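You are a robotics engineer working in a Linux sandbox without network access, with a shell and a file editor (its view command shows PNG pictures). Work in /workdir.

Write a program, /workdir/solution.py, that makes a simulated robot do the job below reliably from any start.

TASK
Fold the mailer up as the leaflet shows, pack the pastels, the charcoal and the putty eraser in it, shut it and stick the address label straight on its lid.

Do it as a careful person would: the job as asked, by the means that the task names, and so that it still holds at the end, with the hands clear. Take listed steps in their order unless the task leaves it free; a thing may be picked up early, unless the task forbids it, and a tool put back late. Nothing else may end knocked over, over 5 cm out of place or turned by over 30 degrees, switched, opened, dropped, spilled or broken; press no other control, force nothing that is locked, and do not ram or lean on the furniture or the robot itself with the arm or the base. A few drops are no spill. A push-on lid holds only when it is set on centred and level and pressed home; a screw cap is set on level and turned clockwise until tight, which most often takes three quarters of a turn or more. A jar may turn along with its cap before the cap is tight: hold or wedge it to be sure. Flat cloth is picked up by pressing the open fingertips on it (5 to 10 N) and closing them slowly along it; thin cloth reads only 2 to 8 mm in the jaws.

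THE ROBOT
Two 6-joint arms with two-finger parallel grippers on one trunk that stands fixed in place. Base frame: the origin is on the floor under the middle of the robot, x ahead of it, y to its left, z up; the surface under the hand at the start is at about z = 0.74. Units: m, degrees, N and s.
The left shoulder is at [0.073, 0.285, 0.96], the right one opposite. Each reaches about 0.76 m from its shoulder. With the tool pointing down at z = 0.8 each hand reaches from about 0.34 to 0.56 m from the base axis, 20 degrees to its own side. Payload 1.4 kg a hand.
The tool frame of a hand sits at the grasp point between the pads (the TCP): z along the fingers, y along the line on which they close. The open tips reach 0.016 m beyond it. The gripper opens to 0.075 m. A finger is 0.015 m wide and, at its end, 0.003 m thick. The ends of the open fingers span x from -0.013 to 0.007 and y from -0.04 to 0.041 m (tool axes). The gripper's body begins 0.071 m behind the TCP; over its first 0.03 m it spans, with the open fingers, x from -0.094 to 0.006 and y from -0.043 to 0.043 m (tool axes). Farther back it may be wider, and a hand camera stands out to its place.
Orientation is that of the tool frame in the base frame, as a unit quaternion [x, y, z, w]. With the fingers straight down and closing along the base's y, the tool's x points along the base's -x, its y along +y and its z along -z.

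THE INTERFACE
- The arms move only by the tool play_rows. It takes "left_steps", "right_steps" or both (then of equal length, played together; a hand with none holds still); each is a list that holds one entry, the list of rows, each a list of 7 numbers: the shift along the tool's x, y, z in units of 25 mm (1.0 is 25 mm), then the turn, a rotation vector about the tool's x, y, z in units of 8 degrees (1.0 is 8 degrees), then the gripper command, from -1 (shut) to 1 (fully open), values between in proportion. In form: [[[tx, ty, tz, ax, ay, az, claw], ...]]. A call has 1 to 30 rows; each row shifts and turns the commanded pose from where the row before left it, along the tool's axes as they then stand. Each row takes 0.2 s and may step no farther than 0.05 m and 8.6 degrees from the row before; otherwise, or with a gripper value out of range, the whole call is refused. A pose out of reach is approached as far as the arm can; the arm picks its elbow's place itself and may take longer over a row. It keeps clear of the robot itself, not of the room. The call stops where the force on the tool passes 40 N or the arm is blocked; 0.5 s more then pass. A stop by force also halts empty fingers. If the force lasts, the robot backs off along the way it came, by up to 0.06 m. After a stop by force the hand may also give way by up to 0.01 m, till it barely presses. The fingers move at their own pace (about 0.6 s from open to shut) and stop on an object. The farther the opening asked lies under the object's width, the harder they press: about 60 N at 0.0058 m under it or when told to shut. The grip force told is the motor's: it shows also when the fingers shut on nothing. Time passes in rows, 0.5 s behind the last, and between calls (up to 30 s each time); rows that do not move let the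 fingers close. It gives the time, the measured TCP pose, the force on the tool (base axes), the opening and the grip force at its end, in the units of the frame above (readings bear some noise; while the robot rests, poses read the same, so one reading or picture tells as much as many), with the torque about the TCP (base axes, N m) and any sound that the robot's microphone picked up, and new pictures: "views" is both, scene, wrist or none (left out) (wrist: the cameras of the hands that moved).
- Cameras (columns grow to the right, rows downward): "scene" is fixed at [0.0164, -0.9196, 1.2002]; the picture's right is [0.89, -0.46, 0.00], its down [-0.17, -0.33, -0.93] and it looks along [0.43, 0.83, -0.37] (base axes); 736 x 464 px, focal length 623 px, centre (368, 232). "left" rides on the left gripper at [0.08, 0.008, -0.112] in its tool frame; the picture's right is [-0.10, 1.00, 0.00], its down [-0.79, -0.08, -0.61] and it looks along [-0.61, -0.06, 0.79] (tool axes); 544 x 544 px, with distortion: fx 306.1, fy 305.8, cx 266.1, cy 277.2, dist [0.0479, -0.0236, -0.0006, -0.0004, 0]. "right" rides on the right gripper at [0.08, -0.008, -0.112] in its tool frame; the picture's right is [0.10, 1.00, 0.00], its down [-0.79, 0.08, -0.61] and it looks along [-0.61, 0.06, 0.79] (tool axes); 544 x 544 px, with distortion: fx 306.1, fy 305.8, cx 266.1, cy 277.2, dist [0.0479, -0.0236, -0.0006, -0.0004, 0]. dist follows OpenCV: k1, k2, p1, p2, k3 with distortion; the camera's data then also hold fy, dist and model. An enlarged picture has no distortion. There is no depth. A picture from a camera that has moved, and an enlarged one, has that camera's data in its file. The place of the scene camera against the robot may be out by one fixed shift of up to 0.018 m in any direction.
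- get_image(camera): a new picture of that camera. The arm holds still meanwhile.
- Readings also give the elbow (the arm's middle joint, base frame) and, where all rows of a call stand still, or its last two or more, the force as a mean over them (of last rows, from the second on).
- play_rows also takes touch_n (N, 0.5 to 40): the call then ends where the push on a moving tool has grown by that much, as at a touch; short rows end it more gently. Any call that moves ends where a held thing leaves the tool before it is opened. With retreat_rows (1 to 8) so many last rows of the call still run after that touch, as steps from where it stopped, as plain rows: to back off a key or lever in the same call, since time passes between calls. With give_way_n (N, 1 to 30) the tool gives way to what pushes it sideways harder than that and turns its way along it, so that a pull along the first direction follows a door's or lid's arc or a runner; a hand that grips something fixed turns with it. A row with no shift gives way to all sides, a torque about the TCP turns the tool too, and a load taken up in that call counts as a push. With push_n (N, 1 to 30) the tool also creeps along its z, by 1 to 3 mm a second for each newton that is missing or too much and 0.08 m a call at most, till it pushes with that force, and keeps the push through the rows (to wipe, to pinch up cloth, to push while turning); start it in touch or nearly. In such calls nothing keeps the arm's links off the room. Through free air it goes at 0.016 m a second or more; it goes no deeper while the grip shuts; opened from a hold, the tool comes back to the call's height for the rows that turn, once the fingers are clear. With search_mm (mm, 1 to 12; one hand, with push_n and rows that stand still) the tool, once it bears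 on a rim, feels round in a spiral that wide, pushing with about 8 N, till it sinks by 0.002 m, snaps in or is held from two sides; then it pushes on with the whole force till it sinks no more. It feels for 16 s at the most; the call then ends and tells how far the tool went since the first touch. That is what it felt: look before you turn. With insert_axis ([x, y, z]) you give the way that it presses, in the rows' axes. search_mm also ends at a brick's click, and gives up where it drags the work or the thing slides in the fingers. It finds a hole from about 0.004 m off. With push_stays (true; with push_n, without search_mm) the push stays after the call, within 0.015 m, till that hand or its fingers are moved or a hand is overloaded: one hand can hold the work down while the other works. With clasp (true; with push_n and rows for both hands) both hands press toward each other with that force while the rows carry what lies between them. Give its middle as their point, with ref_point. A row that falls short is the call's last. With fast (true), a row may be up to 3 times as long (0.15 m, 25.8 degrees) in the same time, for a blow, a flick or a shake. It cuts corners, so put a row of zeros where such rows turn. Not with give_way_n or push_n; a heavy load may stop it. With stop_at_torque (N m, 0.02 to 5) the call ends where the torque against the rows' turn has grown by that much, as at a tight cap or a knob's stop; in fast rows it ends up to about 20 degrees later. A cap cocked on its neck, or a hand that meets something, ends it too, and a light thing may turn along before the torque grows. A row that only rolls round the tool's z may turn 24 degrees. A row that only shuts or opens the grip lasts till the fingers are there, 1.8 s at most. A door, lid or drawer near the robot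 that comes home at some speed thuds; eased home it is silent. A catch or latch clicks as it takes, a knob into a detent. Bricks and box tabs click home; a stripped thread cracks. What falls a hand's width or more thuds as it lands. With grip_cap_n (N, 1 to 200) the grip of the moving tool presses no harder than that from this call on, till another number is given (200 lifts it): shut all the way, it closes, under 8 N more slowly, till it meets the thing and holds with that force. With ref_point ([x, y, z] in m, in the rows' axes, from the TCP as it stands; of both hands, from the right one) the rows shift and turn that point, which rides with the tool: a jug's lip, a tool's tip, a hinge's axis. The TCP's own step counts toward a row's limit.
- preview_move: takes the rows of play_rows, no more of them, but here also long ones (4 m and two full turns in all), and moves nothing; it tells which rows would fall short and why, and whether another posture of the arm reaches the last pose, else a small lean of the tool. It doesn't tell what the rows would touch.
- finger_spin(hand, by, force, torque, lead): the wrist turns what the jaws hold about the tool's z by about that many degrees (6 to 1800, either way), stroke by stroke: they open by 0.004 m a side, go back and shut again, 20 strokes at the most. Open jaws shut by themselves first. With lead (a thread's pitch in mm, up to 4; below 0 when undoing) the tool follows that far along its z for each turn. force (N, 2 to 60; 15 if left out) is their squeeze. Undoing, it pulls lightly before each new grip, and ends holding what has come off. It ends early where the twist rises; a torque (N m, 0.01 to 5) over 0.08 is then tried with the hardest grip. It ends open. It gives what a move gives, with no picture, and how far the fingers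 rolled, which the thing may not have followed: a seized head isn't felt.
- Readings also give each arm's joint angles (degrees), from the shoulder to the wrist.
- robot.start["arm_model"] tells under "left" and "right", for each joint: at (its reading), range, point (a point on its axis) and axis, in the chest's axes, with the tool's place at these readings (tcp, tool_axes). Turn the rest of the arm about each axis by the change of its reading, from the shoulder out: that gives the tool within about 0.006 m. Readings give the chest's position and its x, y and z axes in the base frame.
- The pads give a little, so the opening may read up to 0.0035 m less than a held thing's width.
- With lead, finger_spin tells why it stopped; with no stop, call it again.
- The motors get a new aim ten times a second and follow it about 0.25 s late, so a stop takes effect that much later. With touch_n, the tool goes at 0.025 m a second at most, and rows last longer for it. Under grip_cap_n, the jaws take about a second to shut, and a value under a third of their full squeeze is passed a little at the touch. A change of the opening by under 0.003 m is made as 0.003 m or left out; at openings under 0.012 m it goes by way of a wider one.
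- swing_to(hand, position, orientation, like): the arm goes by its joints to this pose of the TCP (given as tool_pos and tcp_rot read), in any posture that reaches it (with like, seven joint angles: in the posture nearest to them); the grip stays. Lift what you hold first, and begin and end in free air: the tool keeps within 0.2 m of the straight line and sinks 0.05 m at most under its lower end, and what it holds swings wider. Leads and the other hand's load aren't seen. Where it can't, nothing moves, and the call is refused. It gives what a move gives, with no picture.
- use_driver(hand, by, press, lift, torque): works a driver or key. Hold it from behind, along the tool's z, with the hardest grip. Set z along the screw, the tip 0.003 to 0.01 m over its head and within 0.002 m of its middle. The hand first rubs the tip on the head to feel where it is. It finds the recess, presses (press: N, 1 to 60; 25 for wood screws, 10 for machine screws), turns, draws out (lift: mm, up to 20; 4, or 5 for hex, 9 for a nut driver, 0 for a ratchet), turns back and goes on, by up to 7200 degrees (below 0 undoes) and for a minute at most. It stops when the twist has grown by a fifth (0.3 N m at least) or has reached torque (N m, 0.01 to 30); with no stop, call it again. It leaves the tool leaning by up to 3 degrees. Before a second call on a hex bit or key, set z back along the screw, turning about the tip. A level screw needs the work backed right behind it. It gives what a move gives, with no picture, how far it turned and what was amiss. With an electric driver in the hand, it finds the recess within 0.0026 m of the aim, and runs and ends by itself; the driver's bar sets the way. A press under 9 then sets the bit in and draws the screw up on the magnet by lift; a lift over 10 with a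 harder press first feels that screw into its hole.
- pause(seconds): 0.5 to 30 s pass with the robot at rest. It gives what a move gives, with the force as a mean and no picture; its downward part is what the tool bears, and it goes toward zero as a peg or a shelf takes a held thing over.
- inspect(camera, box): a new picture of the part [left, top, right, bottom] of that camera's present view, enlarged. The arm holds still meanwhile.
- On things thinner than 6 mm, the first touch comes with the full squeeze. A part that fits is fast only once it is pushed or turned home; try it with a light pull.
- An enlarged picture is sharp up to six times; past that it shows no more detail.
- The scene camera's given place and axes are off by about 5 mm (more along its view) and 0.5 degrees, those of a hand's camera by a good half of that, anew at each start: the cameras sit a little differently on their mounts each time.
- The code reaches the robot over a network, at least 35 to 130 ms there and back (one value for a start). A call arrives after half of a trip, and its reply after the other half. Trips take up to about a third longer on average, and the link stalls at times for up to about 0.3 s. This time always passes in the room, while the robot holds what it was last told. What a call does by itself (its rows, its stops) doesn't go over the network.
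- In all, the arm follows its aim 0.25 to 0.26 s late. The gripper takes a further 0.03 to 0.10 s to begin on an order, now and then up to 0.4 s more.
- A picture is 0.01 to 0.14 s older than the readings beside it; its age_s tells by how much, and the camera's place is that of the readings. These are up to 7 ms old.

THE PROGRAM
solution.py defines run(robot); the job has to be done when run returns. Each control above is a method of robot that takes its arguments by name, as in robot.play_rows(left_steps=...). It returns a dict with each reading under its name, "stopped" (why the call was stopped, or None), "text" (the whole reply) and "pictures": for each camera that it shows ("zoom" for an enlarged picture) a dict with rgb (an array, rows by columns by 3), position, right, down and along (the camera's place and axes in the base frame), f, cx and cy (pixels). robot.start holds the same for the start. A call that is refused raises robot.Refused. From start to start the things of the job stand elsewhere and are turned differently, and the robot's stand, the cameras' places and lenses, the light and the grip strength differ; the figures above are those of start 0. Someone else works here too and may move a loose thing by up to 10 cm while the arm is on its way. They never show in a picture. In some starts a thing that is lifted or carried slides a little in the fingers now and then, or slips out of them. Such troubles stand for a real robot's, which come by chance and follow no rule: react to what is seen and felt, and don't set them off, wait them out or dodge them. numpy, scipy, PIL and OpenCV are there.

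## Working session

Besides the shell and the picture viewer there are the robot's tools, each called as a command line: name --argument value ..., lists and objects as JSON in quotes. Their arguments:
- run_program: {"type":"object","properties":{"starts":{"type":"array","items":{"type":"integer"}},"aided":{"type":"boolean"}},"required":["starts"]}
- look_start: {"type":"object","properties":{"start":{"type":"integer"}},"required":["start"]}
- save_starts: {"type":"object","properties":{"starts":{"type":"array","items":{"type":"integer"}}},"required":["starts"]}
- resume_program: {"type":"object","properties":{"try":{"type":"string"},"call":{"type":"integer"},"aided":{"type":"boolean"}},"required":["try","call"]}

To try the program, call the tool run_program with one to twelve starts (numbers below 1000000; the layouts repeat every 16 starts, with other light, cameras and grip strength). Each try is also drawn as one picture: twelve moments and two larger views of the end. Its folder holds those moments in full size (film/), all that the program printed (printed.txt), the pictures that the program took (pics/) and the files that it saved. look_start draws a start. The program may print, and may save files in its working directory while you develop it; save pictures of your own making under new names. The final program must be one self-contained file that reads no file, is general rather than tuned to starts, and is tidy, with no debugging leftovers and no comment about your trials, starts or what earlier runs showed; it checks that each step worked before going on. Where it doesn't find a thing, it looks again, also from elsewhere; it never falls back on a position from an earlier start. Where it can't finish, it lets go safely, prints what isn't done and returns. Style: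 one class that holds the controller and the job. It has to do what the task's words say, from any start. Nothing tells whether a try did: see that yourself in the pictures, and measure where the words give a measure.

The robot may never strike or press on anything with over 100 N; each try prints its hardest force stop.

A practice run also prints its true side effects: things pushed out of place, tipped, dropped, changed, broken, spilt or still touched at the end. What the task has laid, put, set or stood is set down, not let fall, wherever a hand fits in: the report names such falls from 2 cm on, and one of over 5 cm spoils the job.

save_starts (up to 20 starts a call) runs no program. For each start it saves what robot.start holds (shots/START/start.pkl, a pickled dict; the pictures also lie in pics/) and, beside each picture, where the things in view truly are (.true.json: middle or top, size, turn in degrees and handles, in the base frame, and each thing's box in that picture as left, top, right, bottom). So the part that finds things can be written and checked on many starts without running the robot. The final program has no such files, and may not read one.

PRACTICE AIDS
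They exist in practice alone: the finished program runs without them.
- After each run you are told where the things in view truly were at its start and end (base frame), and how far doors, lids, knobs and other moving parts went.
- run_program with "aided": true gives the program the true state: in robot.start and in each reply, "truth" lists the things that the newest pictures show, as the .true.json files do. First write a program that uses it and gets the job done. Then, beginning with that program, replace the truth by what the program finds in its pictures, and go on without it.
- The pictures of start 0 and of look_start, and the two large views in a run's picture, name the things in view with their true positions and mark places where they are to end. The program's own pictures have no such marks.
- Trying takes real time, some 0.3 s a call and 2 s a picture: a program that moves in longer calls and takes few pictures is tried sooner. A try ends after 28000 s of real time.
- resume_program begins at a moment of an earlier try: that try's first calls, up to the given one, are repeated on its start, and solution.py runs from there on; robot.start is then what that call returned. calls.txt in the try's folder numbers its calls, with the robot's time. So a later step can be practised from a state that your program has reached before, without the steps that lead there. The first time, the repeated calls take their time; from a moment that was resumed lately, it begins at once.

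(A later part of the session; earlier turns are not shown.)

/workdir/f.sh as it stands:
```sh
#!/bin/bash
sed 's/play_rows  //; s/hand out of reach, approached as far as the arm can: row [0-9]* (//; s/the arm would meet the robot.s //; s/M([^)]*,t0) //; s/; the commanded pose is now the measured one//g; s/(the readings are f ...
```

```bash
cd /workdir && cat runs/066_start2/log.txt | ./f.sh 130 | sed -n '/===== 6/,$p' | head -50; echo ------; cat runs/055_start13/log.txt | ./f.sh 130 | head -60
```

```text
===== 6 roll in one side call 182 t 460.8 22:59:10
184 SEE r 0.88/350 mv 5.5,-3.5,0.3 err 7,6,-1 back=88 lid=-21 bearR=-5 bearL=0(-6)
   # 186 the right forearm leant on something, up to 8 N
186 behind r p 136.0,84.1,40.0 d -4,5,-1 F 1,-1,1 g0 bearR=-6 outerR=0 wingR=-1
   # 187 the right forearm leant on something, up to 5 N
187 miss -10 r p 66.7,41.3,48.5 d -1,10,3 F 1,-4,2 g0 back=91 bearR=152 lid=-25 wingL=2
188 bent r p 67.2,43.6,49.0 d -1,8,3 F 1,-4,2 g0 bearR=154
190 let go r p 140.9,17.4,86.8 d -3,-5,-0 F -1,-1,-2 g0 bearR=92
193 SEE r 0.87/381 mv -0.4,0.2,-0.2 err 6,4,-1 back=91 lid=-25 bearR=91 bearL=0(-6)
198 SEE r 0.94/124 mv 2.6,6.4,0.6 err 8,7,-1 bearL=0(-6)
203 down r p 249.0,-14.7,-2.8 d 16,-20,-4 F -1,-2,25 g74 lid=-27 wingL=1
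204 pinned r p 175.9,-14.5,-1.7 d 17,-21,-11 F -0,-1,26 g71 back=92
206 pried r p 172.4,-13.1,-2.0 d -26,-16,-18 F 5,-0,27 g64 bearR=95 innerR=40
207 held r p 199.1,-7.2,22.0 d -22,-15,-22 F 5,-0,27 g64 
211 SEE r 0.93/195 mv -0.7,-3.5,0.6 err 8,4,-1 lid=-30(-26) innerR=15 bearL=0(-6)
215 behind r p 250.4,-7.8,5.6 d -3,2,0 F 1,-0,1 g0 back=91 innerR=16 lid=-26
217 forked r p 82.7,-9.1,16.7 d 4,1,-1 F -1,1,6 g32 bearR=90 fearR=90 front=87 innerR=136 outerR=90 topR=21
218 squeezed r p 93.3,-8.4,14.4 d 1,1,1 F -4,1,2 g8 innerR=123 topR=56
220 slid r p 94.0,-10.3,11.6 d 8,-17,-9 F -1,-3,24 g9 innerR=120 topR=60
225 pressed r p 96.2,-7.6,68.2 d -10,-16,-11 F 1,-1,24 g0 fearR=91 innerR=86 outerR=50 topR=34
229 pressed r p 95.3,-8.5,69.2 d -10,-15,-12 F 0,1,22 g0 fearR=92 outerR=48
230 TROUBLE the right side's tabs haven't clicked home ['side:1367', 'require:671']
238 SEE r 0.88/297 mv -0.6,1.1,-0.2 err 9,5,-2 back=80 lid=-22 fearR=103(92) bearR=58(89) outerR=49 topR=88(31) innerR=9(74)
238 TROUBLE the left hand can't reach [0.504 0.085 0.92 ]: [ 11.  77.   9. 114.  35. -67.] ['side:1346', 'pinch:1128', 'glide:813'
241 SEE r 0.84/300 mv -1.1,-0.5,0.2 err 8,4,-1 back=80 lid=-22 fearR=103(92) bearR=59(89) outerR=49 topR=85(31) innerR=12(74)
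241 TROUBLE the left hand can't reach [0.503 0.087 0.92 ]: [ 11.  76.  10. 113.  35. -67.] ['side:1346', 'pinch:1128', 'glide:813'
EXC SystemError('troubles') ['exp:1830', 'run:1714', 'attempt:1680', 'troubled:1752']
------
165 firm r p 80.9,86.9,114.8 d 10,2,-16 F -0,4,10 g2 
168 SEE l 0.85/125 mv -1.0,6.5,-0.2 err 0,6,-0 
172 down l p -249.3,-11.6,-1.7 d -22,-17,-3 F -0,-2,24 g74 back=92 lid=-32
173 pinned l p -176.2,-11.1,-0.2 d -23,-18,-11 F 2,-2,22 g70 
175 pried l p -172.6,-13.1,-0.5 d 28,-6,-20 F -3,-2,28 g64 back=92 innerL=40 lid=-32
176 held l p -198.9,-7.1,22.5 d 25,-7,-24 F -3,-2,28 g64 
180 SEE l 0.91/194 mv -1.4,-4.0,-0.2 err -2,2,-1 innerL=14
184 behind l p -250.5,-5.6,5.8 d 4,1,-2 F -1,-3,0 g0 innerL=16 topL=-1
185 st0 l p -237.4,-6.8,17.3 d 12,-2,3 F -2,0,-2 g0 innerL=23 topL=1
186 st1 l p -202.2,-6.0,49.4 d 7,-3,1 F -1,-1,1 g0 innerL=46 outerL=3 topL=12
187 st2 l p -154.1,-6.5,94.5 d 4,-3,1 F -1,0,-3 g0 innerL=45 outerL=39
188 st3 l p -107.4,-9.4,108.5 d 1,-0,-3 F -2,0,3 g20 innerL=41 outerL=72 topL=9
189 st4 l p -95.8,-11.8,65.9 d 2,-1,-4 F -2,0,4 g60 front=88 innerL=53 outerL=90 topL=40
190 st5 l p -82.8,-8.1,42.1 d -4,-3,-4 F -1,-2,2 g38 fearL=92 innerL=69 outerL=87 topL=72
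191 st6 l p -82.7,-9.7,16.8 d -2,2,-1 F -1,-4,2 g32 bearL=92 fearL=91 innerL=74 outerL=89 topL=87
191 forked l p -82.7,-9.7,16.8 d -2,2,-1 F -1,-4,2 g32 
192 squeezed l p -92.0,-10.1,16.2 d -3,2,-1 F 3,2,4 g8 bearL=90 fearL=90 innerL=108 outerL=90 topL=72
194 slid l p -93.6,-9.8,11.4 d -9,-12,-8 F 3,-1,18 g9 innerL=102 topL=78
CK rolled call 196 t 515.3
   # 199 heard: click, click
199 pressed l p -97.5,-4.9,70.4 d 13,-11,-13 F -2,-2,25 g0 innerL=95 topL=84
202 SEE l 0.79/251 mv 4.6,-0.3,0.4 err 3,2,-1 topL=88(84)
204 snap 
CK side call 204 t 529.9
206 freed r p 169.9,84.5,148.1 d 3,5,1 F 0,6,0 g75 lid=-23
209 SEE l 0.77/257 mv -0.0,0.5,-0.1 err 3,2,-1 topL=88(84) fearL=100(90) bearL=95(90) front=81(88) back=91 lid=-24
211 astride l p -47.5,-67.6,46.4 d 2,1,1 F -1,0,2 g45 
212 pinched l p -46.3,-60.2,47.3 d 1,0,0 F -1,-4,0 g2 back=91
214 clamped l p -49.3,-60.7,44.9 d -12,-6,-7 F 3,1,13 g2 front=89
216 SEE r 0.91/270 mv -3.8,-1.4,0.2 err 0,4,-1 topL=78(84) fearL=100(90) bearL=95(90) bearR=-10
218 behind r p 131.9,87.8,38.7 d -3,3,1 F -0,-3,2 g0 
219 miss -13 r p 63.9,39.6,50.7 d -3,7,3 F 2,-4,2 g0 back=90 bearR=151
220 bent r p 64.0,40.1,50.7 d -3,7,3 F 3,-4,2 g0 
222 let go r p 148.8,12.2,67.9 d -1,-7,1 F -2,3,-1 g0 bearR=91
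225 SEE r 0.93/264 mv 0.9,-0.3,0.6 err 1,4,-0 topL=73(84) fearL=100(90) bearL=95(90) bearR=90
CK bear2 call 226 t 592.3
229 SEE r 0.97/121 mv -0.2,1.8,0.1 err 1,5,-0 topL=73(84) fearL=100(90) bearL=95(90)
234 down r p 249.9,-17.7,-5.1 d 26,-17,-3 F 0,-0,25 g74 
235 pinned r p 179.3,-16.5,-4.1 d 26,-19,-11 F 1,-2,26 g68 
237 pried r p 175.0,-13.8,-1.8 d -28,-10,-23 F 2,2,27 g64 innerR=40
238 held r p 200.3,-8.2,21.1 d -24,-11,-27 F 3,2,27 g64 
242 SEE r 0.97/184 mv 0.6,-1.3,0.2 err 1,3,0 innerR=14 topL=73(84) fearL=100(90) bearL=95(90)
246 behind r p 251.2,-6.2,6.1 d -1,-2,2 F -1,2,-0 g0 back=89 innerR=16 topR=-1
248 forked r p 81.8,-8.5,17.0 d 4,1,-1 F 0,-1,3 g32 bearR=90 fearR=90 innerR=60 outerR=89 topR=98
249 squeezed r p 92.5,-8.3,16.1 d 3,0,-1 F -3,2,7 g8 innerR=107 outerR=90 topR=73
   # 251 heard: click, click
251 slid r p 93.9,-9.4,9.0 d 12,-15,-9 F -2,-1,18 g9 innerR=100 topR=81
259 pressed r p 97.7,-4.9,68.1 d -8,-16,-15 F 2,-0,25 g0 innerR=92 lid=-21 topR=88
262 SEE r 0.89/218 mv -1.3,1.7,-0.2 err 1,5,-1 fearR=99(90)
264 snap 
CK tray call 264 t 671.8
```

```bash
cd /workdir && cat dev/dry.py dev/t8.py; cat runs/066_start1/log.txt | ./f.sh 130 | sed -n '/===== 2/,$p' | head -40
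```

```text
"offline dry run: reach + clearances. usage: from dry import *"
exec(open('/workdir/dev/sim.py').read())
import sys
def log(*a): pass
exec(''.join(open('/workdir/dev/'+f).read() for f in ('prints.py','ctl.py','fold.py','lid.py','fin.py')))
def require(*a): pass
def fit_label(*a): return np.eye(4)
class Dry(Job):
    def __init__(s,x0,y0,yaw=-90):
        s.real={h:np.eye(4) for h in HANDS}; Job.__init__(s,SimpleNamespace(start=_s)); s.home=s.mailer=flat_pose(x0,y0,yaw); s.gaps={h:0.075 for h in HANDS}; s.real={}; s.rec=[]; s.loaded={}
        for h in HANDS: s.aimed[h]=PARKED.copy(); s.goal[h]=s.real[h]=s.posed(h,PARKED)
        s.reply=dict(s.reply,stopped=None,text='')
    def note(s,*a): pass
    say=starting=note
    def look(s,h): return None
    def can_reach(s,h,T): return ik(h,T)[1]>4
    def sight(s,h,name,near,**k):
        if name=='label': return flat_pose(*s.L,-90,FEEDER) if h=='left' else s.mailer if 'dabbed' in s.__dict__ else None
        return flat_pose(*s.IT[name],near[2,3])
    def dab(s,*a): s.dabbed=1; Job.dab(s,*a)
    def dwell(s,*a): pass
    def locate(s,*a,**k): return True
    def settle(s,*a,**k): pass
    def turning(s,paths,states,**o):
        for i,st in enumerate(states):
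            s.angles.update(st); s.fine=False; s.move({h:p[i] for h,p in paths.items()},**{k:(v[i] if isinstance(v,list) else v) for k,v in o.items()}); s.fine=True
    def hand(s,h): return s.real[h]
    def gap(s,h): return s.gaps[h]
    def pressing(s,h,point,R,force,local=POINT,moment=(0,0,0)):
        T=Job.pressing(s,h,point,R,force,local,moment); s.loaded[id(T)]=(T,s.at(point,R,local)); return T
    def move(s,paths,speed=0.15,rest=0,jaws=None,**o):
        paths={h:[p] if isinstance(p,np.ndarray) else list(p) for h,p in paths.items()}; n=max(map(len,paths.values()))
        f=sys._getframe(1); names=[]
        while f and f.f_code.co_name not in('<module>','trial'): names.append(f'{f.f_code.co_name}:{f.f_lineno}' if not names or names[-1].startswith(('glide','hover','turning')) else f.f_code.co_name); f=f.f_back
        tag='<'.join(k for k in names if not k.startswith(('glide','hover','turning','<')) and k!='f')
        for i in range(n):
            A=dict(s.real); G=dict(s.goal); B={}
            for h,p in paths.items():
                T=p[min(i,len(p)-1)]; B[h]=s.loaded[id(T)][1] if id(T) in s.loaded else s.real[h] if T is s.goal[h] else T; s.goal[h]=T
                if isinstance(jaws,list): jaws=jaws[-1]
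                if jaws is not None: s.gaps[h]=(max(jaws,3) if o.get('grip_cap_n',200)==200 else jaws+13)*MM
            m=max(1,int(max(max(np.linalg.norm(untwist(inv(A[h])@B[h])[:3])/0.03,np.linalg.norm(untwist(inv(A[h])@B[h])[3:])/0.2) for h in B)+0.5))
            m=m if getattr(s,'fine',True) else 1
            for k in range(1,m+1):
                mg={}
                for h in B:
                    s.real[h]=blend(A[h],B[h],k/m); s.aimed[h],mg[h]=inverse(s.chain[h],s.errors[h],blend(G[h],s.goal[h],k/m),s.aimed[h])
                s.rec.append((tag,dict(s.real),dict(s.gaps),dict(s.aimed),mg,s.mailer,dict(s.angles)))
        return True
def report(j,lim=dict(margin=6,hands=20,body=25,card=3,leaflet=15,feeder=12),skip={}):
    worst={}
    def put(k,tag,v,extra=''):
        if v<lim[k] and ((k,tag) not in worst or v<worst[k,tag][0]): worst[k,tag]=(v,extra)
    for tag,T,g,q,mg,M,ang in j.rec:
        held={}
        for h in mg:
            put('margin',tag,mg[h],h[0]+str(np.round(q[h]).astype(int))); put('body',tag,1000*platform(T[h],g[h]),h[0])
            if 'L' in j.__dict__:
                c=apply(T[h],cloud(g[h]))-(*j.L,TABLE)
                put('leaflet',tag,1000*np.maximum((0.185+0.53*c[:,2]-c[:,0])*0.88,np.maximum(c[:,1]+0.505,c[:,2]-0.265)).min(),h[0]); put('feeder',tag,1000*(np.abs(c-(0.026,0,0))-(0.06,0.06,0.075)).max(1).min(),h[0])
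            for n,d in {} if lim['card']<-99 else to_panels(inv(M)@T[h],g[h],ang,q=q[h],h=h,M=M,skip=[n for n,P in panel_poses(ang).items() if P[2,2]>0.99 or any(k in tag and n.startswith(v) for k,v in skip.items())]).items():
                if n!='table' and not (d<0 and g[h]<0.004 and h in held.get(n[:5],())): put('card',tag,1000*d,h[0]+' '+n)
        if np.linalg.norm(T['left'][:3,3]-T['right'][:3,3])<0.33: put('hands',tag,1000*between(T['left'],g['left'],T['right'],g['right'],q['left'],q['right']))
    for (k,tag),(v,e) in worst.items(): print(f'   {k} {v:.0f} {tag} {e}')
def trial(fn,places,**kw):
    for p in places:
        j=Dry(*p); print(p)
        try: fn(j)
        except Unfinished as e:
            import traceback; print('   FAIL',e,[f'{f.name}:{f.lineno}' for f in traceback.extract_tb(e.__traceback__)[2:-2]])
        report(j,**kw)
    return j
"full dry run on layouts: t8.py first last layouts..."
__name__='x'; exec(open('/workdir/dev/t3.py').read()); exec(open('/workdir/dev/items.py').read())
LAB=[(.348,.33),(.348,.48),(.348,.28),(.398,.43),(.348,.43),(.298,.38),(.348,.43),(.448,.33),(.398,.43),(.348,.38),(.298,.33),(.398,.38),(.298,.38),(.398,.38),(.448,.43),(.298,.38)]
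import os
a,b=map(int,sys.argv[1:3])
for s in map(int,sys.argv[3:]) if sys.argv[3:] else range(16):
    def f(j):
        j.L=LAB[s]; j.IT=IT[s]; j.home=None
        for i in range(1,b+1):
            if i==a: j.rec=[]
            j.steps()[i][1]()
    print(s,end=' '); trial(f,[tuple(np.round(POSES[s],3).tolist())],lim=dict(margin=4,hands=10,body=19,card=float(os.environ.get("CARD",-999)),leaflet=15,feeder=12))
===== 2 fold up the front wall call 42 t 89.5 22:48:57
46 SEE l 0.91/172 mv 1.4,2.1,-0.2 err 2,-5,1 
49 down l p -44.2,-145.0,-2.0 d -15,-33,-1 F -0,0,21 g75 
50 pinned l p -44.9,-71.7,-2.3 d -18,-37,-11 F 1,2,22 g64 
52 pried l p -50.0,-67.3,-3.6 d -3,27,-20 F 1,-1,18 g54 
56 SEE l 0.90/171 mv -1.4,-4.2,0.0 err 2,-6,1 
59 down l p -45.9,-142.8,-2.0 d -14,-30,-2 F 0,-1,22 g75 
60 pinned l p -44.9,-70.5,-1.8 d -19,-34,-10 F 0,2,22 g64 
62 pried l p -49.3,-65.8,-3.8 d -4,27,-20 F 1,0,18 g52 
66 SEE l 0.89/171 mv -1.9,-1.4,-0.2 err 2,-6,1 
69 down l p -42.4,-142.6,-1.0 d -18,-40,-0 F 1,3,19 g74 
70 pinned l p -43.0,-70.3,-1.6 d -22,-44,-11 F 1,3,20 g65 
72 pried l p -46.9,-66.2,-3.7 d -4,27,-20 F 1,0,19 g55 
76 SEE l 0.89/171 mv -1.7,-2.6,0.1 err 2,-6,1 
81 down l p -45.0,-143.2,-1.4 d -16,-36,-1 F 1,-0,20 g74 
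82 pinned l p -44.6,-72.1,-1.9 d -21,-39,-10 F -0,3,19 g64 
83 held l p -37.9,-103.9,0.8 d -19,-38,-6 F 0,2,19 g64 
87 SEE l 0.95/216 mv -1.7,-3.1,-0.0 err 1,-8,1 front=-0
91 hold r p 50.0,18.7,-3.3 d 32,-16,-28 F 3,-4,27 g0 
93 SEE l 0.96/127 mv 0.9,0.8,-0.0 err 2,-7,1 front=-0
96 folded l p -40.2,-8.4,25.5 d 2,3,0 F 0,-3,2 g0 
97 let go l p -29.6,-54.6,100.2 d -2,-6,-3 F 0,3,-0 g0 
102 SEE r 0.92/420 mv -2.2,-1.5,0.5 err -0,-9,1 front=-0
102 TROUBLE the front wall doesn't stand ['front_wall:1228', 'require:671']
105 SEE r 0.92/411 mv 1.6,2.6,-0.3 err 1,-6,1 front=-0
107 SEE r 0.86/270 mv -1.0,0.4,0.2 err 0,-6,1 
117 SEE r 0.89/411 mv -1.1,-3.6,0.5 err -0,-8,1 
121 SEE l 0.91/176 mv 2.3,2.2,-0.3 err 2,-5,0 
125 down l p -43.1,-143.2,-2.9 d -15,-37,0 F 0,-1,21 g74 
126 pinned l p -43.1,-71.1,-2.8 d -19,-41,-10 F -0,-0,20 g65 
128 pried l p -47.2,-65.6,-4.2 d -4,26,-20 F 2,2,19 g52 
132 SEE l 0.90/171 mv -1.7,-3.5,0.1 err 2,-6,0 
135 down l p -43.2,-142.3,-3.5 d -15,-31,-0 F 0,-1,22 g74 
136 pinned l p -43.3,-70.3,-3.2 d -19,-34,-9 F 1,-2,21 g65 
138 pried l p -46.4,-64.1,-4.3 d -5,26,-20 F 2,0,19 g52 
142 SEE l 0.89/169 mv -1.0,-2.0,-0.0 err 2,-6,0 
145 down l p -43.0,-142.4,-3.2 d -16,-42,2 F 2,2,21 g75 
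146 pinned l p -43.1,-69.9,-2.6 d -21,-45,-10 F 2,3,20 g67 
148 pried l p -46.5,-63.2,-4.2 d -5,25,-19 F 0,2,22 g54 
152 SEE l 0.89/172 mv -1.0,-2.8,0.1 err 2,-6,0 
```

```bash
cd /workdir && for s in 2 7 10; do echo start $s; grep -E ' (down|pinned|pried) ' runs/066_start$s/log.txt | ./f.sh 110; done; grep -E 'fear' runs/066_start2/log.txt | ./f.sh 150 | head -14; grep -n -A32 '^def hand_hulls' dev/geo.py | head -60; grep -n -E 'STIFFNESS|^PLAY' dev/geo.py; grep -n -A8 'def crease_moment' dev/*.py
```

```text
start 2
57 down r p 46.7,-142.0,-5.1 d 17,-29,-2 F -0,-2,23 g74 
58 pinned r p 46.7,-69.8,-3.6 d 20,-32,-11 F 0,-0,22 g65 
60 pried r p 48.9,-64.3,-3.5 d 8,29,-22 F -2,2,23 g54 
69 down r p 46.7,-138.8,-3.9 d 19,-25,-3 F 1,-2,22 g74 
70 pinned r p 46.7,-66.2,-2.5 d 22,-27,-11 F -0,-1,21 g67 
72 pried r p 49.2,-65.0,-0.4 d 8,33,-25 F -1,2,30 g63 front=39
156 down r p 107.3,128.1,-5.0 d -16,11,-14 F 1,-8,25 g72 
157 pinned r p 106.2,57.8,-2.2 d -14,10,-16 F 3,-4,24 g69 
159 pried r p 104.2,54.7,-3.6 d 2,-47,-25 F 1,5,17 g64 back=38 bearR=1
203 down r p 249.0,-14.7,-2.8 d 16,-20,-4 F -1,-2,25 g74 lid=-27 wingL=1
204 pinned r p 175.9,-14.5,-1.7 d 17,-21,-11 F -0,-1,26 g71 back=92
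206 pried r p 172.4,-13.1,-2.0 d -26,-16,-18 F 5,-0,27 g64 bearR=95 innerR=40
start 7
57 down r p 47.5,-140.7,-4.4 d 21,-32,-5 F 1,-0,23 g74 
58 pinned r p 46.9,-68.5,-3.1 d 25,-35,-14 F 0,-1,22 g66 
60 pried r p 47.4,-63.2,-0.2 d 14,25,-26 F -3,1,28 g64 front=40
start 10
76 down l p -48.8,-140.8,-4.9 d -24,-32,-6 F -2,2,25 g74 
77 pinned l p -49.3,-69.6,-4.0 d -27,-34,-16 F -1,2,24 g66 
79 pried l p -48.4,-63.2,-4.5 d -15,20,-22 F 1,1,23 g54 
86 down l p -47.4,-138.3,-4.9 d -25,-28,-8 F -0,-1,25 g74 
87 pinned l p -46.7,-66.6,-4.0 d -28,-29,-16 F -0,1,26 g68 
89 pried l p -46.6,-64.0,-1.1 d -15,23,-26 F 2,1,28 g65 front=39
86 folded r p 30.2,-4.7,31.9 d 11,-12,-13 F 1,-1,10 g0 fearL=-43 fearR=-43 front=151
87 let go r p 29.9,-58.9,99.6 d 2,-2,-3 F -1,2,-1 g0 fearL=-22 fearR=-22 front=90
92 SEE l 0.76/452 mv 3.0,2.7,0.5 err 6,4,-1 front=90 fearR=0(-22) fearL=0(-22)
100 SEE l 0.88/331 mv -0.2,-5.4,0.2 err 6,5,-1 fearR=0(-22) fearL=-23
111 SEE l 0.81/405 mv -0.7,-0.3,0.0 err 5,5,-1 front=90 fearR=0(-22) fearL=-6(-22)
119 SEE l 0.78/375 mv -1.5,-4.5,-0.1 err 6,4,-1 fearR=0(-22) fearL=0(-22)
121 behind l p -139.1,-95.8,28.2 d 4,5,-1 F -11,-7,15 g0 fearL=-25
122 miss -6 l p -60.1,-32.6,36.7 d 0,-19,-3 F -0,2,0 g0 fearL=150
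123 bent l p -59.9,-34.0,36.9 d -0,-17,-3 F -1,2,1 g0 fearL=151
125 let go l p -131.9,-14.4,83.8 d -4,-12,-2 F 1,-2,-1 g0 fearL=90
128 SEE l 0.88/349 mv 2.2,0.7,-0.4 err 7,5,-2 fearR=0(-22) fearL=92
139 SEE r 0.82/362 mv 2.0,5.8,0.4 err 7,5,-2 fearR=-1(-22)
142 miss -15 r p 60.3,-45.1,30.3 d -4,-7,4 F 1,5,-2 g0 fearR=172
145 let go r p 136.0,-22.5,77.6 d -1,-4,4 F -0,1,-1 g0 fearR=104
217:def hand_hulls(gap):
218-    return [(hull + (0, gap / 2, 0)) * (1, s, 1) for hull in FINGER_HULLS for s in (1, -1)] + [PALM_HULL]
219-
220-
221-def finger_ribs():
222-    """Points along the edges of the shut fingers' lower half."""
223-    ribs = [[(7, 2, 16), (7, 6, -13), (7, 16, -42)], [(-7.5, 2, 16), (-20, 5, -13), (-48, 12, -42)],
224-            [(-7.5, 0, 16), (-27, 0, -13), (-52, 0, -42)]]
225-    points = np.vstack([np.linspace(a, b, 20) for rib in ribs for a, b in zip(rib, rib[1:])])
226-    return np.vstack([points, points * (1, -1, 1)]) * MM - (0, 0, TIP)
227-
228-
229-RIBS = finger_ribs()
230-
231-
232-def finger_edges(gap):
233-    """Points on the fingers' outline as the hand's camera sees it, with tangents and outward directions."""
234-    runs = [((7, 2.15, 8), (7, 4.95, -8), (0, 1, 0), 6), ((7, 8.15, -20), (7, 20.6, -50), (0, 1, 0), 6),
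235-            ((4.3, 0.9, 15.5), (4.3, 1.1, 15.5), (0, 0, 1), 3)]
236-    if gap > 0.05:
237-        runs.append(((-12.9, 0, 8), (-35.2, 0, -25), (-1, 0, 0), 6))
238-    rows = [np.array([(a + u * np.subtract(b, a)) * MM + (0, gap / 2, 0), unit(np.subtract(b, a)), out]) * (1, s, 1)
239-            for s in (1, -1) for a, b, out, n in runs for u in np.linspace(0, 1, n)]
240-    return tuple(np.transpose(rows, (1, 0, 2)))
241-
242-
243-# ---------------------------------------------------------------- pictures
244-
245-def make_view(picture):
246-    """A picture without distortion and colour cast, with the channels that the finders use."""
247-    K = np.array([[picture["f"], 0, picture["cx"]], [0, picture.get("fy", picture["f"]), picture["cy"]], [0, 0, 1.0]])
248-    rgb = np.array(picture["rgb"])
249-    valid = np.full(rgb.shape[:2], 255, "u1")
391:PLAY = np.array([0.11, 0.05, 0, 0, 0.05, 0.05])
392:STIFFNESS = np.array([250, 300, 300, 18, 13, 11])
dev/geo.py:171:def crease_moment(name, angle, rest=0.0):
dev/geo.py-172-    """What it takes (N m) to bend a crease from where it rests to this angle."""
dev/geo.py-173-    give = angle - rest
dev/geo.py-174-    return PANELS[name].stiffness * np.sign(give) * min(abs(give), max(20, abs(angle) / 2))
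dev/geo.py-175-
dev/geo.py-176-
dev/geo.py-177-def grip_on(panel, point, along, camera):
dev/geo.py-178-    """A pinch on a panel's faces: the fingertips' place (mm), their way and the camera's side, on the flat blank."""
dev/geo.py-179-    return SimpleNamespace(panel=panel, pose=pose((point[0] * MM, point[1] * MM, CARD / 2),
```

```bash
cd /workdir && grep -n -B2 -A48 '^def make_panels\|^PANELS' dev/geo.py | sed -n 1,75p; cat dev/art.py
```

```text
155-
156-
157:PANELS = build_panels()
158-SLOTS = [np.array([(sx * x, sy * y) for x, y in ((89, 18.7), (93.6, 18.7), (93.6, 42.9), (89, 42.9))][::-sx * sy]) * MM
159-         for sx in (1, -1) for sy in (1, -1)]
160-
161-
162-def panel_poses(angles):
163-    poses = {"base": np.eye(4)}
164-    for name, panel in PANELS.items():
165-        if panel.parent:
166-            R = turn(panel.axis, angles.get(name, 0.0))
167-            poses[name] = poses[panel.parent] @ pose(panel.pivot - R @ panel.pivot, R)
168-    return poses
169-
170-
171-def crease_moment(name, angle, rest=0.0):
172-    """What it takes (N m) to bend a crease from where it rests to this angle."""
173-    give = angle - rest
174-    return PANELS[name].stiffness * np.sign(give) * min(abs(give), max(20, abs(angle) / 2))
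175-
176-
177-def grip_on(panel, point, along, camera):
178-    """A pinch on a panel's faces: the fingertips' place (mm), their way and the camera's side, on the flat blank."""
179-    return SimpleNamespace(panel=panel, pose=pose((point[0] * MM, point[1] * MM, CARD / 2),
180-                                                  aim((*along, 0), (*camera, 0))))
181-
182-
183-def blank_edges():
184-    """Points on the rim of the flat blank and of its slots, with tangents and outward directions."""
185-    points, normals = [], []
186-    for panel in PANELS.values():
187-        p, n = outline(panel.shape, 5 * MM)
188-        free = ~np.any([inside(other.shape, p + n * d * MM) for other in PANELS.values() for d in (0.5, 5)], 0)
189-        points.append(p[free])
190-        normals.append(n[free])
191-    for slot in SLOTS:
192-        p, n = outline(slot, 2.5 * MM)
193-        points.append(p)
194-        normals.append(n)
195-    p, n = np.vstack(points), np.vstack(normals)
196-    zero = np.zeros(len(p))
197-    return np.c_[p, zero + CARD], np.c_[-n[:, 1], n[:, 0], zero], np.c_[n, zero]
198-
199-
200-BLANK = blank_edges()
201-
202-
203-# ---------------------------------------------------------------- the hand
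204-
205-MOUNTS = {hand: pose((0.0795, 0.0072 * s, -0.1125), Rotation.from_matrix(np.transpose(


# ---------------------------------------------------------------- the folded mailer in a picture

def build_rim():
    """Points on every panel's outline: their panel, place, outward direction, and whether the edge is a cut one."""
    rows = []
    for i, (name, panel) in enumerate(PANELS.items()):
        for shape in [panel.shape] + (SLOTS if name == "base" else []):
            p, n = outline(shape, 4 * MM)
            joined = np.any([inside(other.shape, p + 0.4 * MM * n) for other in PANELS.values() if other is not panel], 0)
            rows.append(np.c_[np.full(len(p), i), p, n, ~joined])
    rows = np.vstack(rows)
    zero = np.zeros(len(rows))
    return SimpleNamespace(panel=rows[:, 0].astype(int), points=np.c_[rows[:, 1:3], zero + CARD / 2],
                           outward=np.c_[rows[:, 3:5], zero], cut=rows[:, 5] > 0)


RIM = build_rim()


def rim_edges(T, angles):
    """The outline of each panel's face that is turned to the camera; T is the mailer's pose in the camera's frame."""
    poses = T @ np.array(list(panel_poses(angles).values()))
    R, t = poses[RIM.panel, :3, :3], poses[RIM.panel, :3, 3]
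    points, outward = np.einsum("nij,nj->ni", R, RIM.points) + t, np.einsum("nij,nj->ni", R, RIM.outward)
    face = -R[:, :, 2] * np.sign((R[:, :, 2] * points).sum(1))[:, None]
    tangents = np.cross(face, outward)
    round_edge = unit(np.cross(tangents, points))
    round_edge *= np.sign((round_edge * outward).sum(1))[:, None]
    return points + CARD / 2 * np.where(RIM.cut[:, None], face, round_edge), tangents, outward, face, poses


def card_depth(poses, view, pixels):
    """How far along the view each pixel's ray meets a panel other than its own."""
    rays = np.c_[(pixels - view.K[:2, 2]) / view.K[[0, 1], [0, 1]], np.ones(len(pixels))]
    depth = np.full(len(pixels), np.inf)
    for i, (panel, P) in enumerate(zip(PANELS.values(), poses)):
        eye, way = inv(P)[:3, 3], rays @ P[:3, :3]
        t = (CARD / 2 - eye[2]) / (way[:, 2] + 1e-12)
        spots = eye[:2] + t[:, None] * way[:, :2]
        near = np.flatnonzero((t > 0) & (t < depth) & (RIM.panel != i)
                              & (spots > panel.shape.min(0)).all(1) & (spots < panel.shape.max(0)).all(1))
        near = near[inside(panel.shape, spots[near])]
        depth[near] = t[near]
    return depth


def shown_rim(view, T, angles):
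    """The rim's pixels and normals, and where on it the card's colour should be seen to end."""
    points, tangents, outward, face, poses = rim_edges(T, angles)
    pixels, normals = edge_pixels(view, np.eye(4), (points, tangents, outward))
    within, beyond = (card_depth(poses, view, pixels + d * normals) for d in (-2, 4))
    cut_width = ((project(view, points - CARD * face) - pixels) * normals).sum(1) * RIM.cut
    broad = ((pixels - project(view, points - 25 * MM * outward)) * normals).sum(1) > 4
    clear = np.minimum(within, beyond) > points[:, 2] - CARD
    framed = (sample(view.valid, pixels - 3 * normals) > 0.99) & (sample(view.valid, pixels + 3 * normals) > 0.99)
    return pixels, normals, clear & broad & framed & (points[:, 2] > 0.03) & (np.isinf(beyond) | (cut_width > 1.3))


def agreement(view, T, angles, edges=True):
    """How well the picture shows the mailer in this place and shape."""
    stencil = np.zeros(view.votes.shape, "u1")
    for panel, P in zip(PANELS.values(), panel_poses(angles).values()):
        corners = apply(T @ P, np.c_[panel.shape, np.full(len(panel.shape), CARD / 2)])
        corners[:, 2] = np.maximum(corners[:, 2], 0.02)
        cv2.fillPoly(stencil, [np.round(project(view, corners) * 8 - 4).astype("i4")], 1, shift=4)
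    score = 4 * view.votes[stencil > 0].sum()
    if edges:
        pixels, normals, shown = shown_rim(view, T, angles)
        teal = [sample(view.teal, pixels[shown] + d * normals[shown]) for d in (-4, 0, 1.5, 3)]
        score += 40 * (np.clip((teal[0] - np.min(teal[1:], 0)) / 0.2, 0, 1) * (teal[0] > 0.2) - 0.4).sum()
    return score


def fit_mailer(view, mailer, angles, doubt, loose):
    """The mailer's place and crease angles, and for each panel how many points of its rim fit and should show.

    `doubt` gives the range to search for each crease that may stand anywhere; the `loose` ones are about known."""
    view.votes = cv2.resize((np.clip((view.teal - 0.22) * 12, -1, 1) * view.valid).astype("f4"), None, fx=0.5, fy=0.5,
                            interpolation=cv2.INTER_AREA)
    names = list(doubt) + [name for name in loose if name not in doubt]
    camera = inv(view.T)

    def state(x):
        return (twist(x[3:9]) @ camera @ mailer @ flat_pose(*x[:3], 0), {**angles, **dict(zip(names, x[9:]))})

    x = np.r_[np.zeros(9), [angles.get(name, 0.0) for name in names]]
    for step in (32, 16, 8, 4, 2):
        for i, name in enumerate(doubt, 9) if step in (32, 4) else ():
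            trials = [np.r_[x[:i], angle, x[i + 1:]] for angle in np.arange(*doubt[name], 3.0)]
            x = max([x] + trials, key=lambda x: agreement(view, *state(x), edges=step < 8))
        sizes = np.r_[MM, MM, 0.3, np.zeros(6), np.full(len(doubt), 0.5), np.zeros(len(names) - len(doubt))]
        moves = [sign * step * d for d in np.diag(sizes)[sizes > 0] for sign in (1, -1)]
        best = agreement(view, *state(x), edges=False)
        for _ in range(6 if step > 2 else 0):
            scores = [agreement(view, *state(x + d), edges=False) for d in moves]
            if max(scores) < best + 60 * step:
                break
            x, best = x + moves[int(np.argmax(scores))], max(scores)
    prior = x.copy()
    spread = np.r_[0.01, 0.01, 4, [MM] * 3, [0.005] * 3, np.full(len(names), 4.0)]
    for reach in (10, 7, 5, 3, 2, 2):
        pixels, normals, shown = shown_rim(view, *state(x))
        offset, strength = find_steps(view.chroma, pixels, normals, reach, -1)
        goal = pixels + (offset[:, None] + 0.3) * normals
        card = sample(view.teal, goal - 3 * normals)
        use = shown & (strength > 4) & (card > 0.2) & (sample(view.teal, goal + 1.5 * normals) < 0.75 * card)
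        if use.sum() < 25:
            return None
        x, H, r = solve(lambda x: ((project(view, rim_edges(*state(x))[0][use]) - goal[use]) * normals[use]).sum(1),
                        x, prior, spread, max(reach * 0.4, 0.8), rounds=2)
    good = np.bincount(RIM.panel[use][np.abs(r) < 1.3], minlength=len(PANELS))
    return SimpleNamespace(mailer=mailer @ flat_pose(*x[:3], 0), angles=state(x)[1], T=state(x)[0],
                           sigma=np.sqrt(np.diag(np.linalg.inv(H))), share=good.sum() / shown.sum(),
                           good=dict(zip(PANELS, good)),
                           shown=dict(zip(PANELS, np.bincount(RIM.panel[shown], minlength=len(PANELS)))))
```

```bash
cd /workdir && sed -n 122,155p dev/geo.py; sed -n 205,216p dev/geo.py
```

```text
    ear = [(95, 61.5), (145.5, 61.5), (149.1, 65), (149.1, 111.6), (123.5, 125.6), (95, 127.3)]
    wing = [(87.1, 131.5), (97, 133.5), (107, 137.3), (117, 143.8), (127, 152.6), (137.8, 165.2),
            (148.2, 180.2), (148.2, 215.7), (87.1, 237)]
    inner = [(176, -56), (244, -53.2), (244, -42), (245, -41), (245, -21), (244, -20)]
    parts = {
        "base": (None, (0, 0), (1, 0), mirrored([(98.3, -59), (98.3, 59)])),
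        "front": ("base", (0, -59), (-1, 0),
                  mirrored([(0, -118), (8, -121.3), (11.2, -129.3), (95, -129.3), (95, -59)])[:-1]),
        "back": ("base", (0, 59), (1, 0), mirrored([(95, 59), (95, 129), (87.3, 129), (87.3, 130.1)])),
        "lid": ("back", (0, 130.1), (1, 0), mirrored([(87.3, 130.1), (87.3, 244.3)])),
        "tuck": ("lid", (0, 244.3), (1, 0),
                 mirrored([(82.2, 244.3), (82.1, 287), (79.6, 297.2), (73.2, 304.4), (66, 307.7), (58, 308.4)])),
    }
    for side, tag in ((1, "R"), (-1, "L")):
        for name, parent, x, shape in (
                ("fear", "front", 95, [(x, -y) for x, y in ear]),
                ("bear", "back", 95, ear),
                ("outer", "base", 98.3, [(98.3, -60.2), (169.3, -60.2), (169.3, 60.2), (98.3, 60.2)]),
                ("top", "outer" + tag, 169.3, [(169.3, -56.2), (176, -56), (176, 56), (169.3, 56.2)]),
                ("inner", "top" + tag, 176, inner + [(x, -y) for x, y in inner[::-1]]),
                ("wing", "lid", 87.1, wing)):
            parts[name + tag] = (parent, (side * x, 0), (0, -side), [(side * u, v) for u, v in shape])
    panels = {}
    for name, (parent, pivot, axis, shape) in parts.items():
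        shape = np.array(shape, float) * MM
        if cv2.contourArea(shape.astype("f4"), oriented=True) < 0:
            shape = shape[::-1]
        on_crease = shape[np.abs((shape - np.array(pivot) * MM) @ (axis[1], axis[0])) < MM / 10] @ axis
        panels[name] = SimpleNamespace(parent=parent, shape=shape, axis=np.array([*axis, 0.0]),
                                       stiffness=0.058 * np.ptp(on_crease) if parent else 0,
                                       pivot=np.array([pivot[0] * MM, pivot[1] * MM, CARD / 2]))
    return panels

MOUNTS = {hand: pose((0.0795, 0.0072 * s, -0.1125), Rotation.from_matrix(np.transpose(
    [(-0.098 * s, 0.995, 0), (-0.787, -0.0775 * s, -0.612), (-0.609, -0.06 * s, 0.791)])).as_matrix())
    for hand, s in (("left", 1), ("right", -1))}
FINGER_HULLS = [np.array(hull) * MM for hull in (
    [(7, 0, 16), (7, 2, 16), (-7.5, 0, 16), (7, 6, -13), (-35, 0, -25), (7, 0, -30)],
    [(7, 6, -13), (7, 0, -13), (-35, 0, -25), (7, 26, -62), (7, 27, -82), (7, 0, -82), (-92, 0, -62), (-92, 25, -72)])]
PALM_HULL = np.array([(x, y, z) for x in (7, -70) for y in (-47, 47) for z in (-74, -125)]) * MM
WRIST_HULLS = [np.array([(x, y, z) for x in xs for y in (-w, w) for z in zs]) * MM
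               for xs, w, zs in (((-80, -10), 35, (-125, -205)), ((-10, 104), 20, (-107, -139)))]
BALL = unit([(x, y, z) for x in (-1, 0, 1) for y in (-1, 0, 1) for z in (-1, 0, 1)]) * 50 * MM
```

```bash
cd /workdir && time python3 dev/t8.py 1 7 2 10 7; cat dev/sim.py | head -60; sed -n '/def steps/,$p' dev/fin.py; sed -n '/def let_go/,/def steps/p' dev/fin.py
```

```text
2 (0.336, -0.048, -61.728)
10 (0.3, 0.011, -94.736)
   feeder 7 push_round:598<back_ear<side l
   feeder 11 side_wall:744<side l
   feeder 11 side_wall:751<side l
   leaflet 5 release:627<side r
   leaflet 14 release:628<side r
   leaflet 8 push_round:581<back_ear<side r
7 (0.454, -0.063, -57.168)
"offline tools: clearance + drawing"
exec(open('/workdir/dev/geo.py').read()+open('/workdir/dev/art.py').read())
import pickle,glob,json
from scipy.spatial import ConvexHull,cKDTree
np.set_printoptions(precision=3,suppress=True,linewidth=200)
_s=pickle.load(open('/workdir/shots/13/start.pkl','rb'))
CH={h:make_chain(_s['arm_model'][h],np.array(_s['chest position'])) for h in HANDS}
Q0={h:np.array(_s[h+'_joint angles'])[JOINTS] for h in HANDS}
ERR=ERROR_MEAN
def rx(a): return turn((1,0,0),a)
def ry(a): return turn((0,1,0),a)
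def ori(az,tx=0,ty=0):
    z=-unit([np.tan(np.radians(tx)),np.tan(np.radians(ty)),1]); ax=np.cross((0,0,-1),z); n=np.linalg.norm(ax)
    R=aim((0,0,-1),(np.cos(np.radians(az)),np.sin(np.radians(az)),0))
    return (turn(ax/n,np.degrees(np.arcsin(n))) if n>1e-9 else np.eye(3))@R
def surf(h,step=0.004):
    H=ConvexHull(h); out=[]
    for t in H.simplices:
        a,b,c=h[t]; n=int(max(np.linalg.norm(a-b),np.linalg.norm(a-c),np.linalg.norm(b-c))/step)+1
        u,v=np.meshgrid(np.arange(n+1)/n,np.arange(n+1)/n); k=u+v<=1+1e-9
        out.append(a+u[k][:,None]*(b-a)+v[k][:,None]*(c-a))
    p=np.vstack(out); _,i=np.unique(np.round(p/step*1.5),axis=0,return_index=True); return p[i]
def box(x,y,z): return np.array([(a,b,c) for a in x for b in y for c in z])*MM
def cyl(c,r,z): return np.array([(c+r*np.cos(a),r*np.sin(a),k) for a in np.arange(12)*np.pi/6 for k in z])*MM
FING=[np.array(h)*MM for h in([(7,0,16),(7,2,16),(-7.5,0,16),(-7.5,2,16),(7,6,-13),(-27,0,-13),(-20,5,-13),(7,0,-13)],
  [(7,6,-13),(7,0,-13),(-27,0,-13),(-20,5,-13),(7,16,-42),(7,0,-42),(-52,0,-42),(-48,12,-42)],
  [(7,16,-42),(7,0,-42),(-52,0,-42),(-48,12,-42),(7,26,-62),(7,27,-78),(7,0,-78),(-92,0,-62),(-92,0,-72),(-92,22,-72)])]
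BODY=[box((-82,-5),(-43,43),(-71,-92)),cyl(-44,30,(-90,-195)),box((-20,80),(-7,7),(-121,-135)),box((72,104),(-20,20),(-107,-139))]
def hulls(gap): return [(h+(0,gap/2,0))*(1,s,1) for h in FING for s in(1,-1)]+BODY
_F=np.vstack([surf(h) for h in FING]); _B=np.vstack([surf(h,0.006) for h in BODY])
def cloud(gap): return np.vstack([(_F+(0,gap/2,0))*(1,s,1) for s in(1,-1)]+[_B])
def ik(h,T,q=None):
    if q is not None:
        r=inverse(CH[h],ERR,T,q)
        if r[1]>0: return r
    return any_inverse(CH[h],ERR,T)
def spheres(h,T,q):
    Tn,P,A=forward(CH[h],q); P=apply(T@inv(Tn),P); w=apply(T,(-0.044,0,-0.166))
    S=[(P[3]+u*(w-P[3]),0.047) for u in(0,0.5,1)]+[(P[2]+u*(P[3]-P[2]),0.038) for u in np.linspace(0,1,10)]
    return np.array([s[0] for s in S]),np.array([s[1] for s in S])
def between(TL,gL,TR,gR,qL=None,qR=None):
    a,b=apply(TL,cloud(gL)[::2]),apply(TR,cloud(gR)[::2]); ta,tb=cKDTree(a),cKDTree(b); d=ta.query(b,distance_upper_bound=0.04)[0].min()
    if qL is not None:
        (ca,ra),(cb,rb)=spheres('left',TL,qL),spheres('right',TR,qR)
        d=min(d,(tb.query(ca)[0]-ra).min(),(ta.query(cb)[0]-rb).min(),(np.linalg.norm(ca[:,None]-cb,axis=2)-ra[:,None]-rb).min())
    return d
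def to_panels(T,gap,angles,skip=(),q=None,h=None,M=None):
    "T in mailer frame; least distance to each panel (mid-plane distance minus half card)"
    pts=apply(T,cloud(gap)); rad=np.zeros(len(pts))
    if q is not None:
        c,r=spheres(h,M@T,q); pts=np.vstack([pts,apply(inv(M),c)]); rad=np.r_[rad,r]
    out={'table':(pts[:,2]-rad).min()}
    for n,P in panel_poses(angles).items():
        if n in skip: continue
        l=apply(inv(P),pts); dz=np.abs(l[:,2]-CARD/2); k=dz-rad<0.04
        if not k.any(): continue
        sh=PANELS[n].shape; xy=l[k,:2]; a,b=sh,np.roll(sh,-1,0); e=b-a
        t=np.clip(((xy[:,None]-a)*e).sum(2)/((e*e).sum(1)+1e-12),0,1); d=np.linalg.norm(xy[:,None]-a-t[...,None]*e,axis=2).min(1)
        ins=inside(sh,xy); d0=d.copy(); d[ins]=0; out[n]=(np.hypot(d,dz[k])-rad[k]).min()-CARD/2
        if out[n]<0 and ins.any():
    def steps(self):
        """The job: each step's name, its method and the creases that it works on."""
        h, g = HANDS if self.home is None or self.label[1, 3] > min(0.355, self.label[0, 3]) else HANDS[::-1]
        H, G = h[0].upper(), g[0].upper()
        return [("find the mailer", self.survey, []),
                ("lay the blank square", self.square_up, []),
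                ("fold up the front wall", partial(self.front_wall, h), ["front"]),
                ("fold in one front ear", partial(self.front_ear, g), ["front", "fear" + G]),
                ("fold in the other front ear", partial(self.front_ear, h), ["front", "fear" + H]),
                ("fold up the back wall", partial(self.back_wall, h), ["back", "lid"]),
                ("roll in one side", partial(self.side, h), ["back", "lid", "bear" + H, "outer" + H, "inner" + H]),
                ("roll in the other side", partial(self.side, g), ["bear" + G, "outer" + G, "inner" + G]),
                ("set the mailer ready", self.present_tray, ["lid"]),
                *[(f"pack the {name}", partial(self.pack, name), ["lid"]) for name in PACKING],
                ("fold the left wing", partial(self.fold_wing, "left"), ["lid", "wingL"]),
                ("fold the right wing", partial(self.fold_wing, "right"), ["lid", "wingR"]),
                ("fold the tuck flap", self.fold_tuck, ["lid", "tuck"]),
                ("shut the lid", self.tuck_in, ["lid", "tuck"]),
                ("lay the label on the lid", self.stick_label, []),
                ("press the label on", self.press_label, [])]

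    def run(self, first=0):
        for i in range(first, len(self.steps())):
            name, step, creases = self.steps()[i]
            self.starting(i, name)
            if not self.attempt(step, creases):
                print("Not done:", "; ".join(name for name, _, _ in self.steps()[i:]))
                return
        print("The mailer is folded, packed, shut and labelled.")
    def let_go(self):
        """Sets down what a hand carries and takes both hands clear."""
        if self.set_down:
            (h, T), self.set_down = self.set_down, None
            self.move({h: [shifted(T, max(0.0, self.goal[h][2, 3] - T[2, 3]) * UP), T]}, speed=0.08)
        for h in sorted(HANDS, key=lambda h: h in self.holding):
            if h not in self.holding and np.abs(self.aimed[h] - PARKED).max() > 1 and self.tip(h)[2] < 165:
                self.withdraw(h, opening=self.gap(h) / MM + 12, by=min(120, 175 - self.tip(h)[2]))
            self.release(h)

    def look_again(self, creases):
        """Finds the mailer anew, and how the creases that were last worked on stand."""
        doubt = {name: (-45, 125) for name in creases if name not in self.locked}
        for h in HANDS if any(name.endswith("L") for name in creases) else HANDS[::-1]:
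            try:
                return self.side_view(h, **doubt)
            except Unfinished:
                self.park(h)

    def attempt(self, step, creases):
        for _ in range(3):
            try:
                step()
                return True
            except (Unfinished, self.robot.Refused) as trouble:
                print("Trouble:", trouble)
                self.troubled(trouble)
            for mend in (self.let_go, self.let_go, partial(self.look_again, creases))[:3 if self.mailer is not None else 0]:
                try:
                    mend()
                except (Unfinished, self.robot.Refused) as trouble:
                    print("Trouble:", trouble)
                    self.troubled(trouble)
        return False

    def steps(self):
real	0m12.137s
user	0m12.058s
sys	0m0.100s
```

look_start --start 2

```text
t: 0.0
left_tool_pos: [0.2743, -0.0089, 0.9569]
left_tcp_rot: [0.005, 1.0, -0.002, 0.004]
left_wrist_force: [-1.9, 1.0, 0.1]
left_ft_torque: [-0.02, 0.0, -0.01]
left_finger_gap: 0.075
left_finger_force: 0.0
left_joint angles: [50.2, 29.3, 0.0, 72.8, 77.5, 90.3, 49.6]
left_elbow: [0.155, 0.1851, 1.19]
right_tool_pos: [0.2585, -0.2989, 1.0137]
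right_tcp_rot: [-0.006, 1.0, 0.003, 0.003]
right_wrist_force: [-0.9, 0.3, -0.4]
right_ft_torque: [0.01, 0.01, 0.01]
right_finger_gap: 0.075
right_finger_force: 0.0
right_joint angles: [0.2, -6.3, 0.0, 102.8, 83.2, 89.7, -0.5]
right_elbow: [0.051, -0.3, 1.2221]
chest position: [-0.0001, 0.0, 0.9598]
chest axes: [[1.0, 0.0, 0.0], [0.0, 1.0, 0.0], [0.0, 0.0, 1.0]]
pictures: runs/067_start2/pics/000_scene.png, runs/067_start2/pics/000_right.png, runs/067_start2/pics/000_left.png
```

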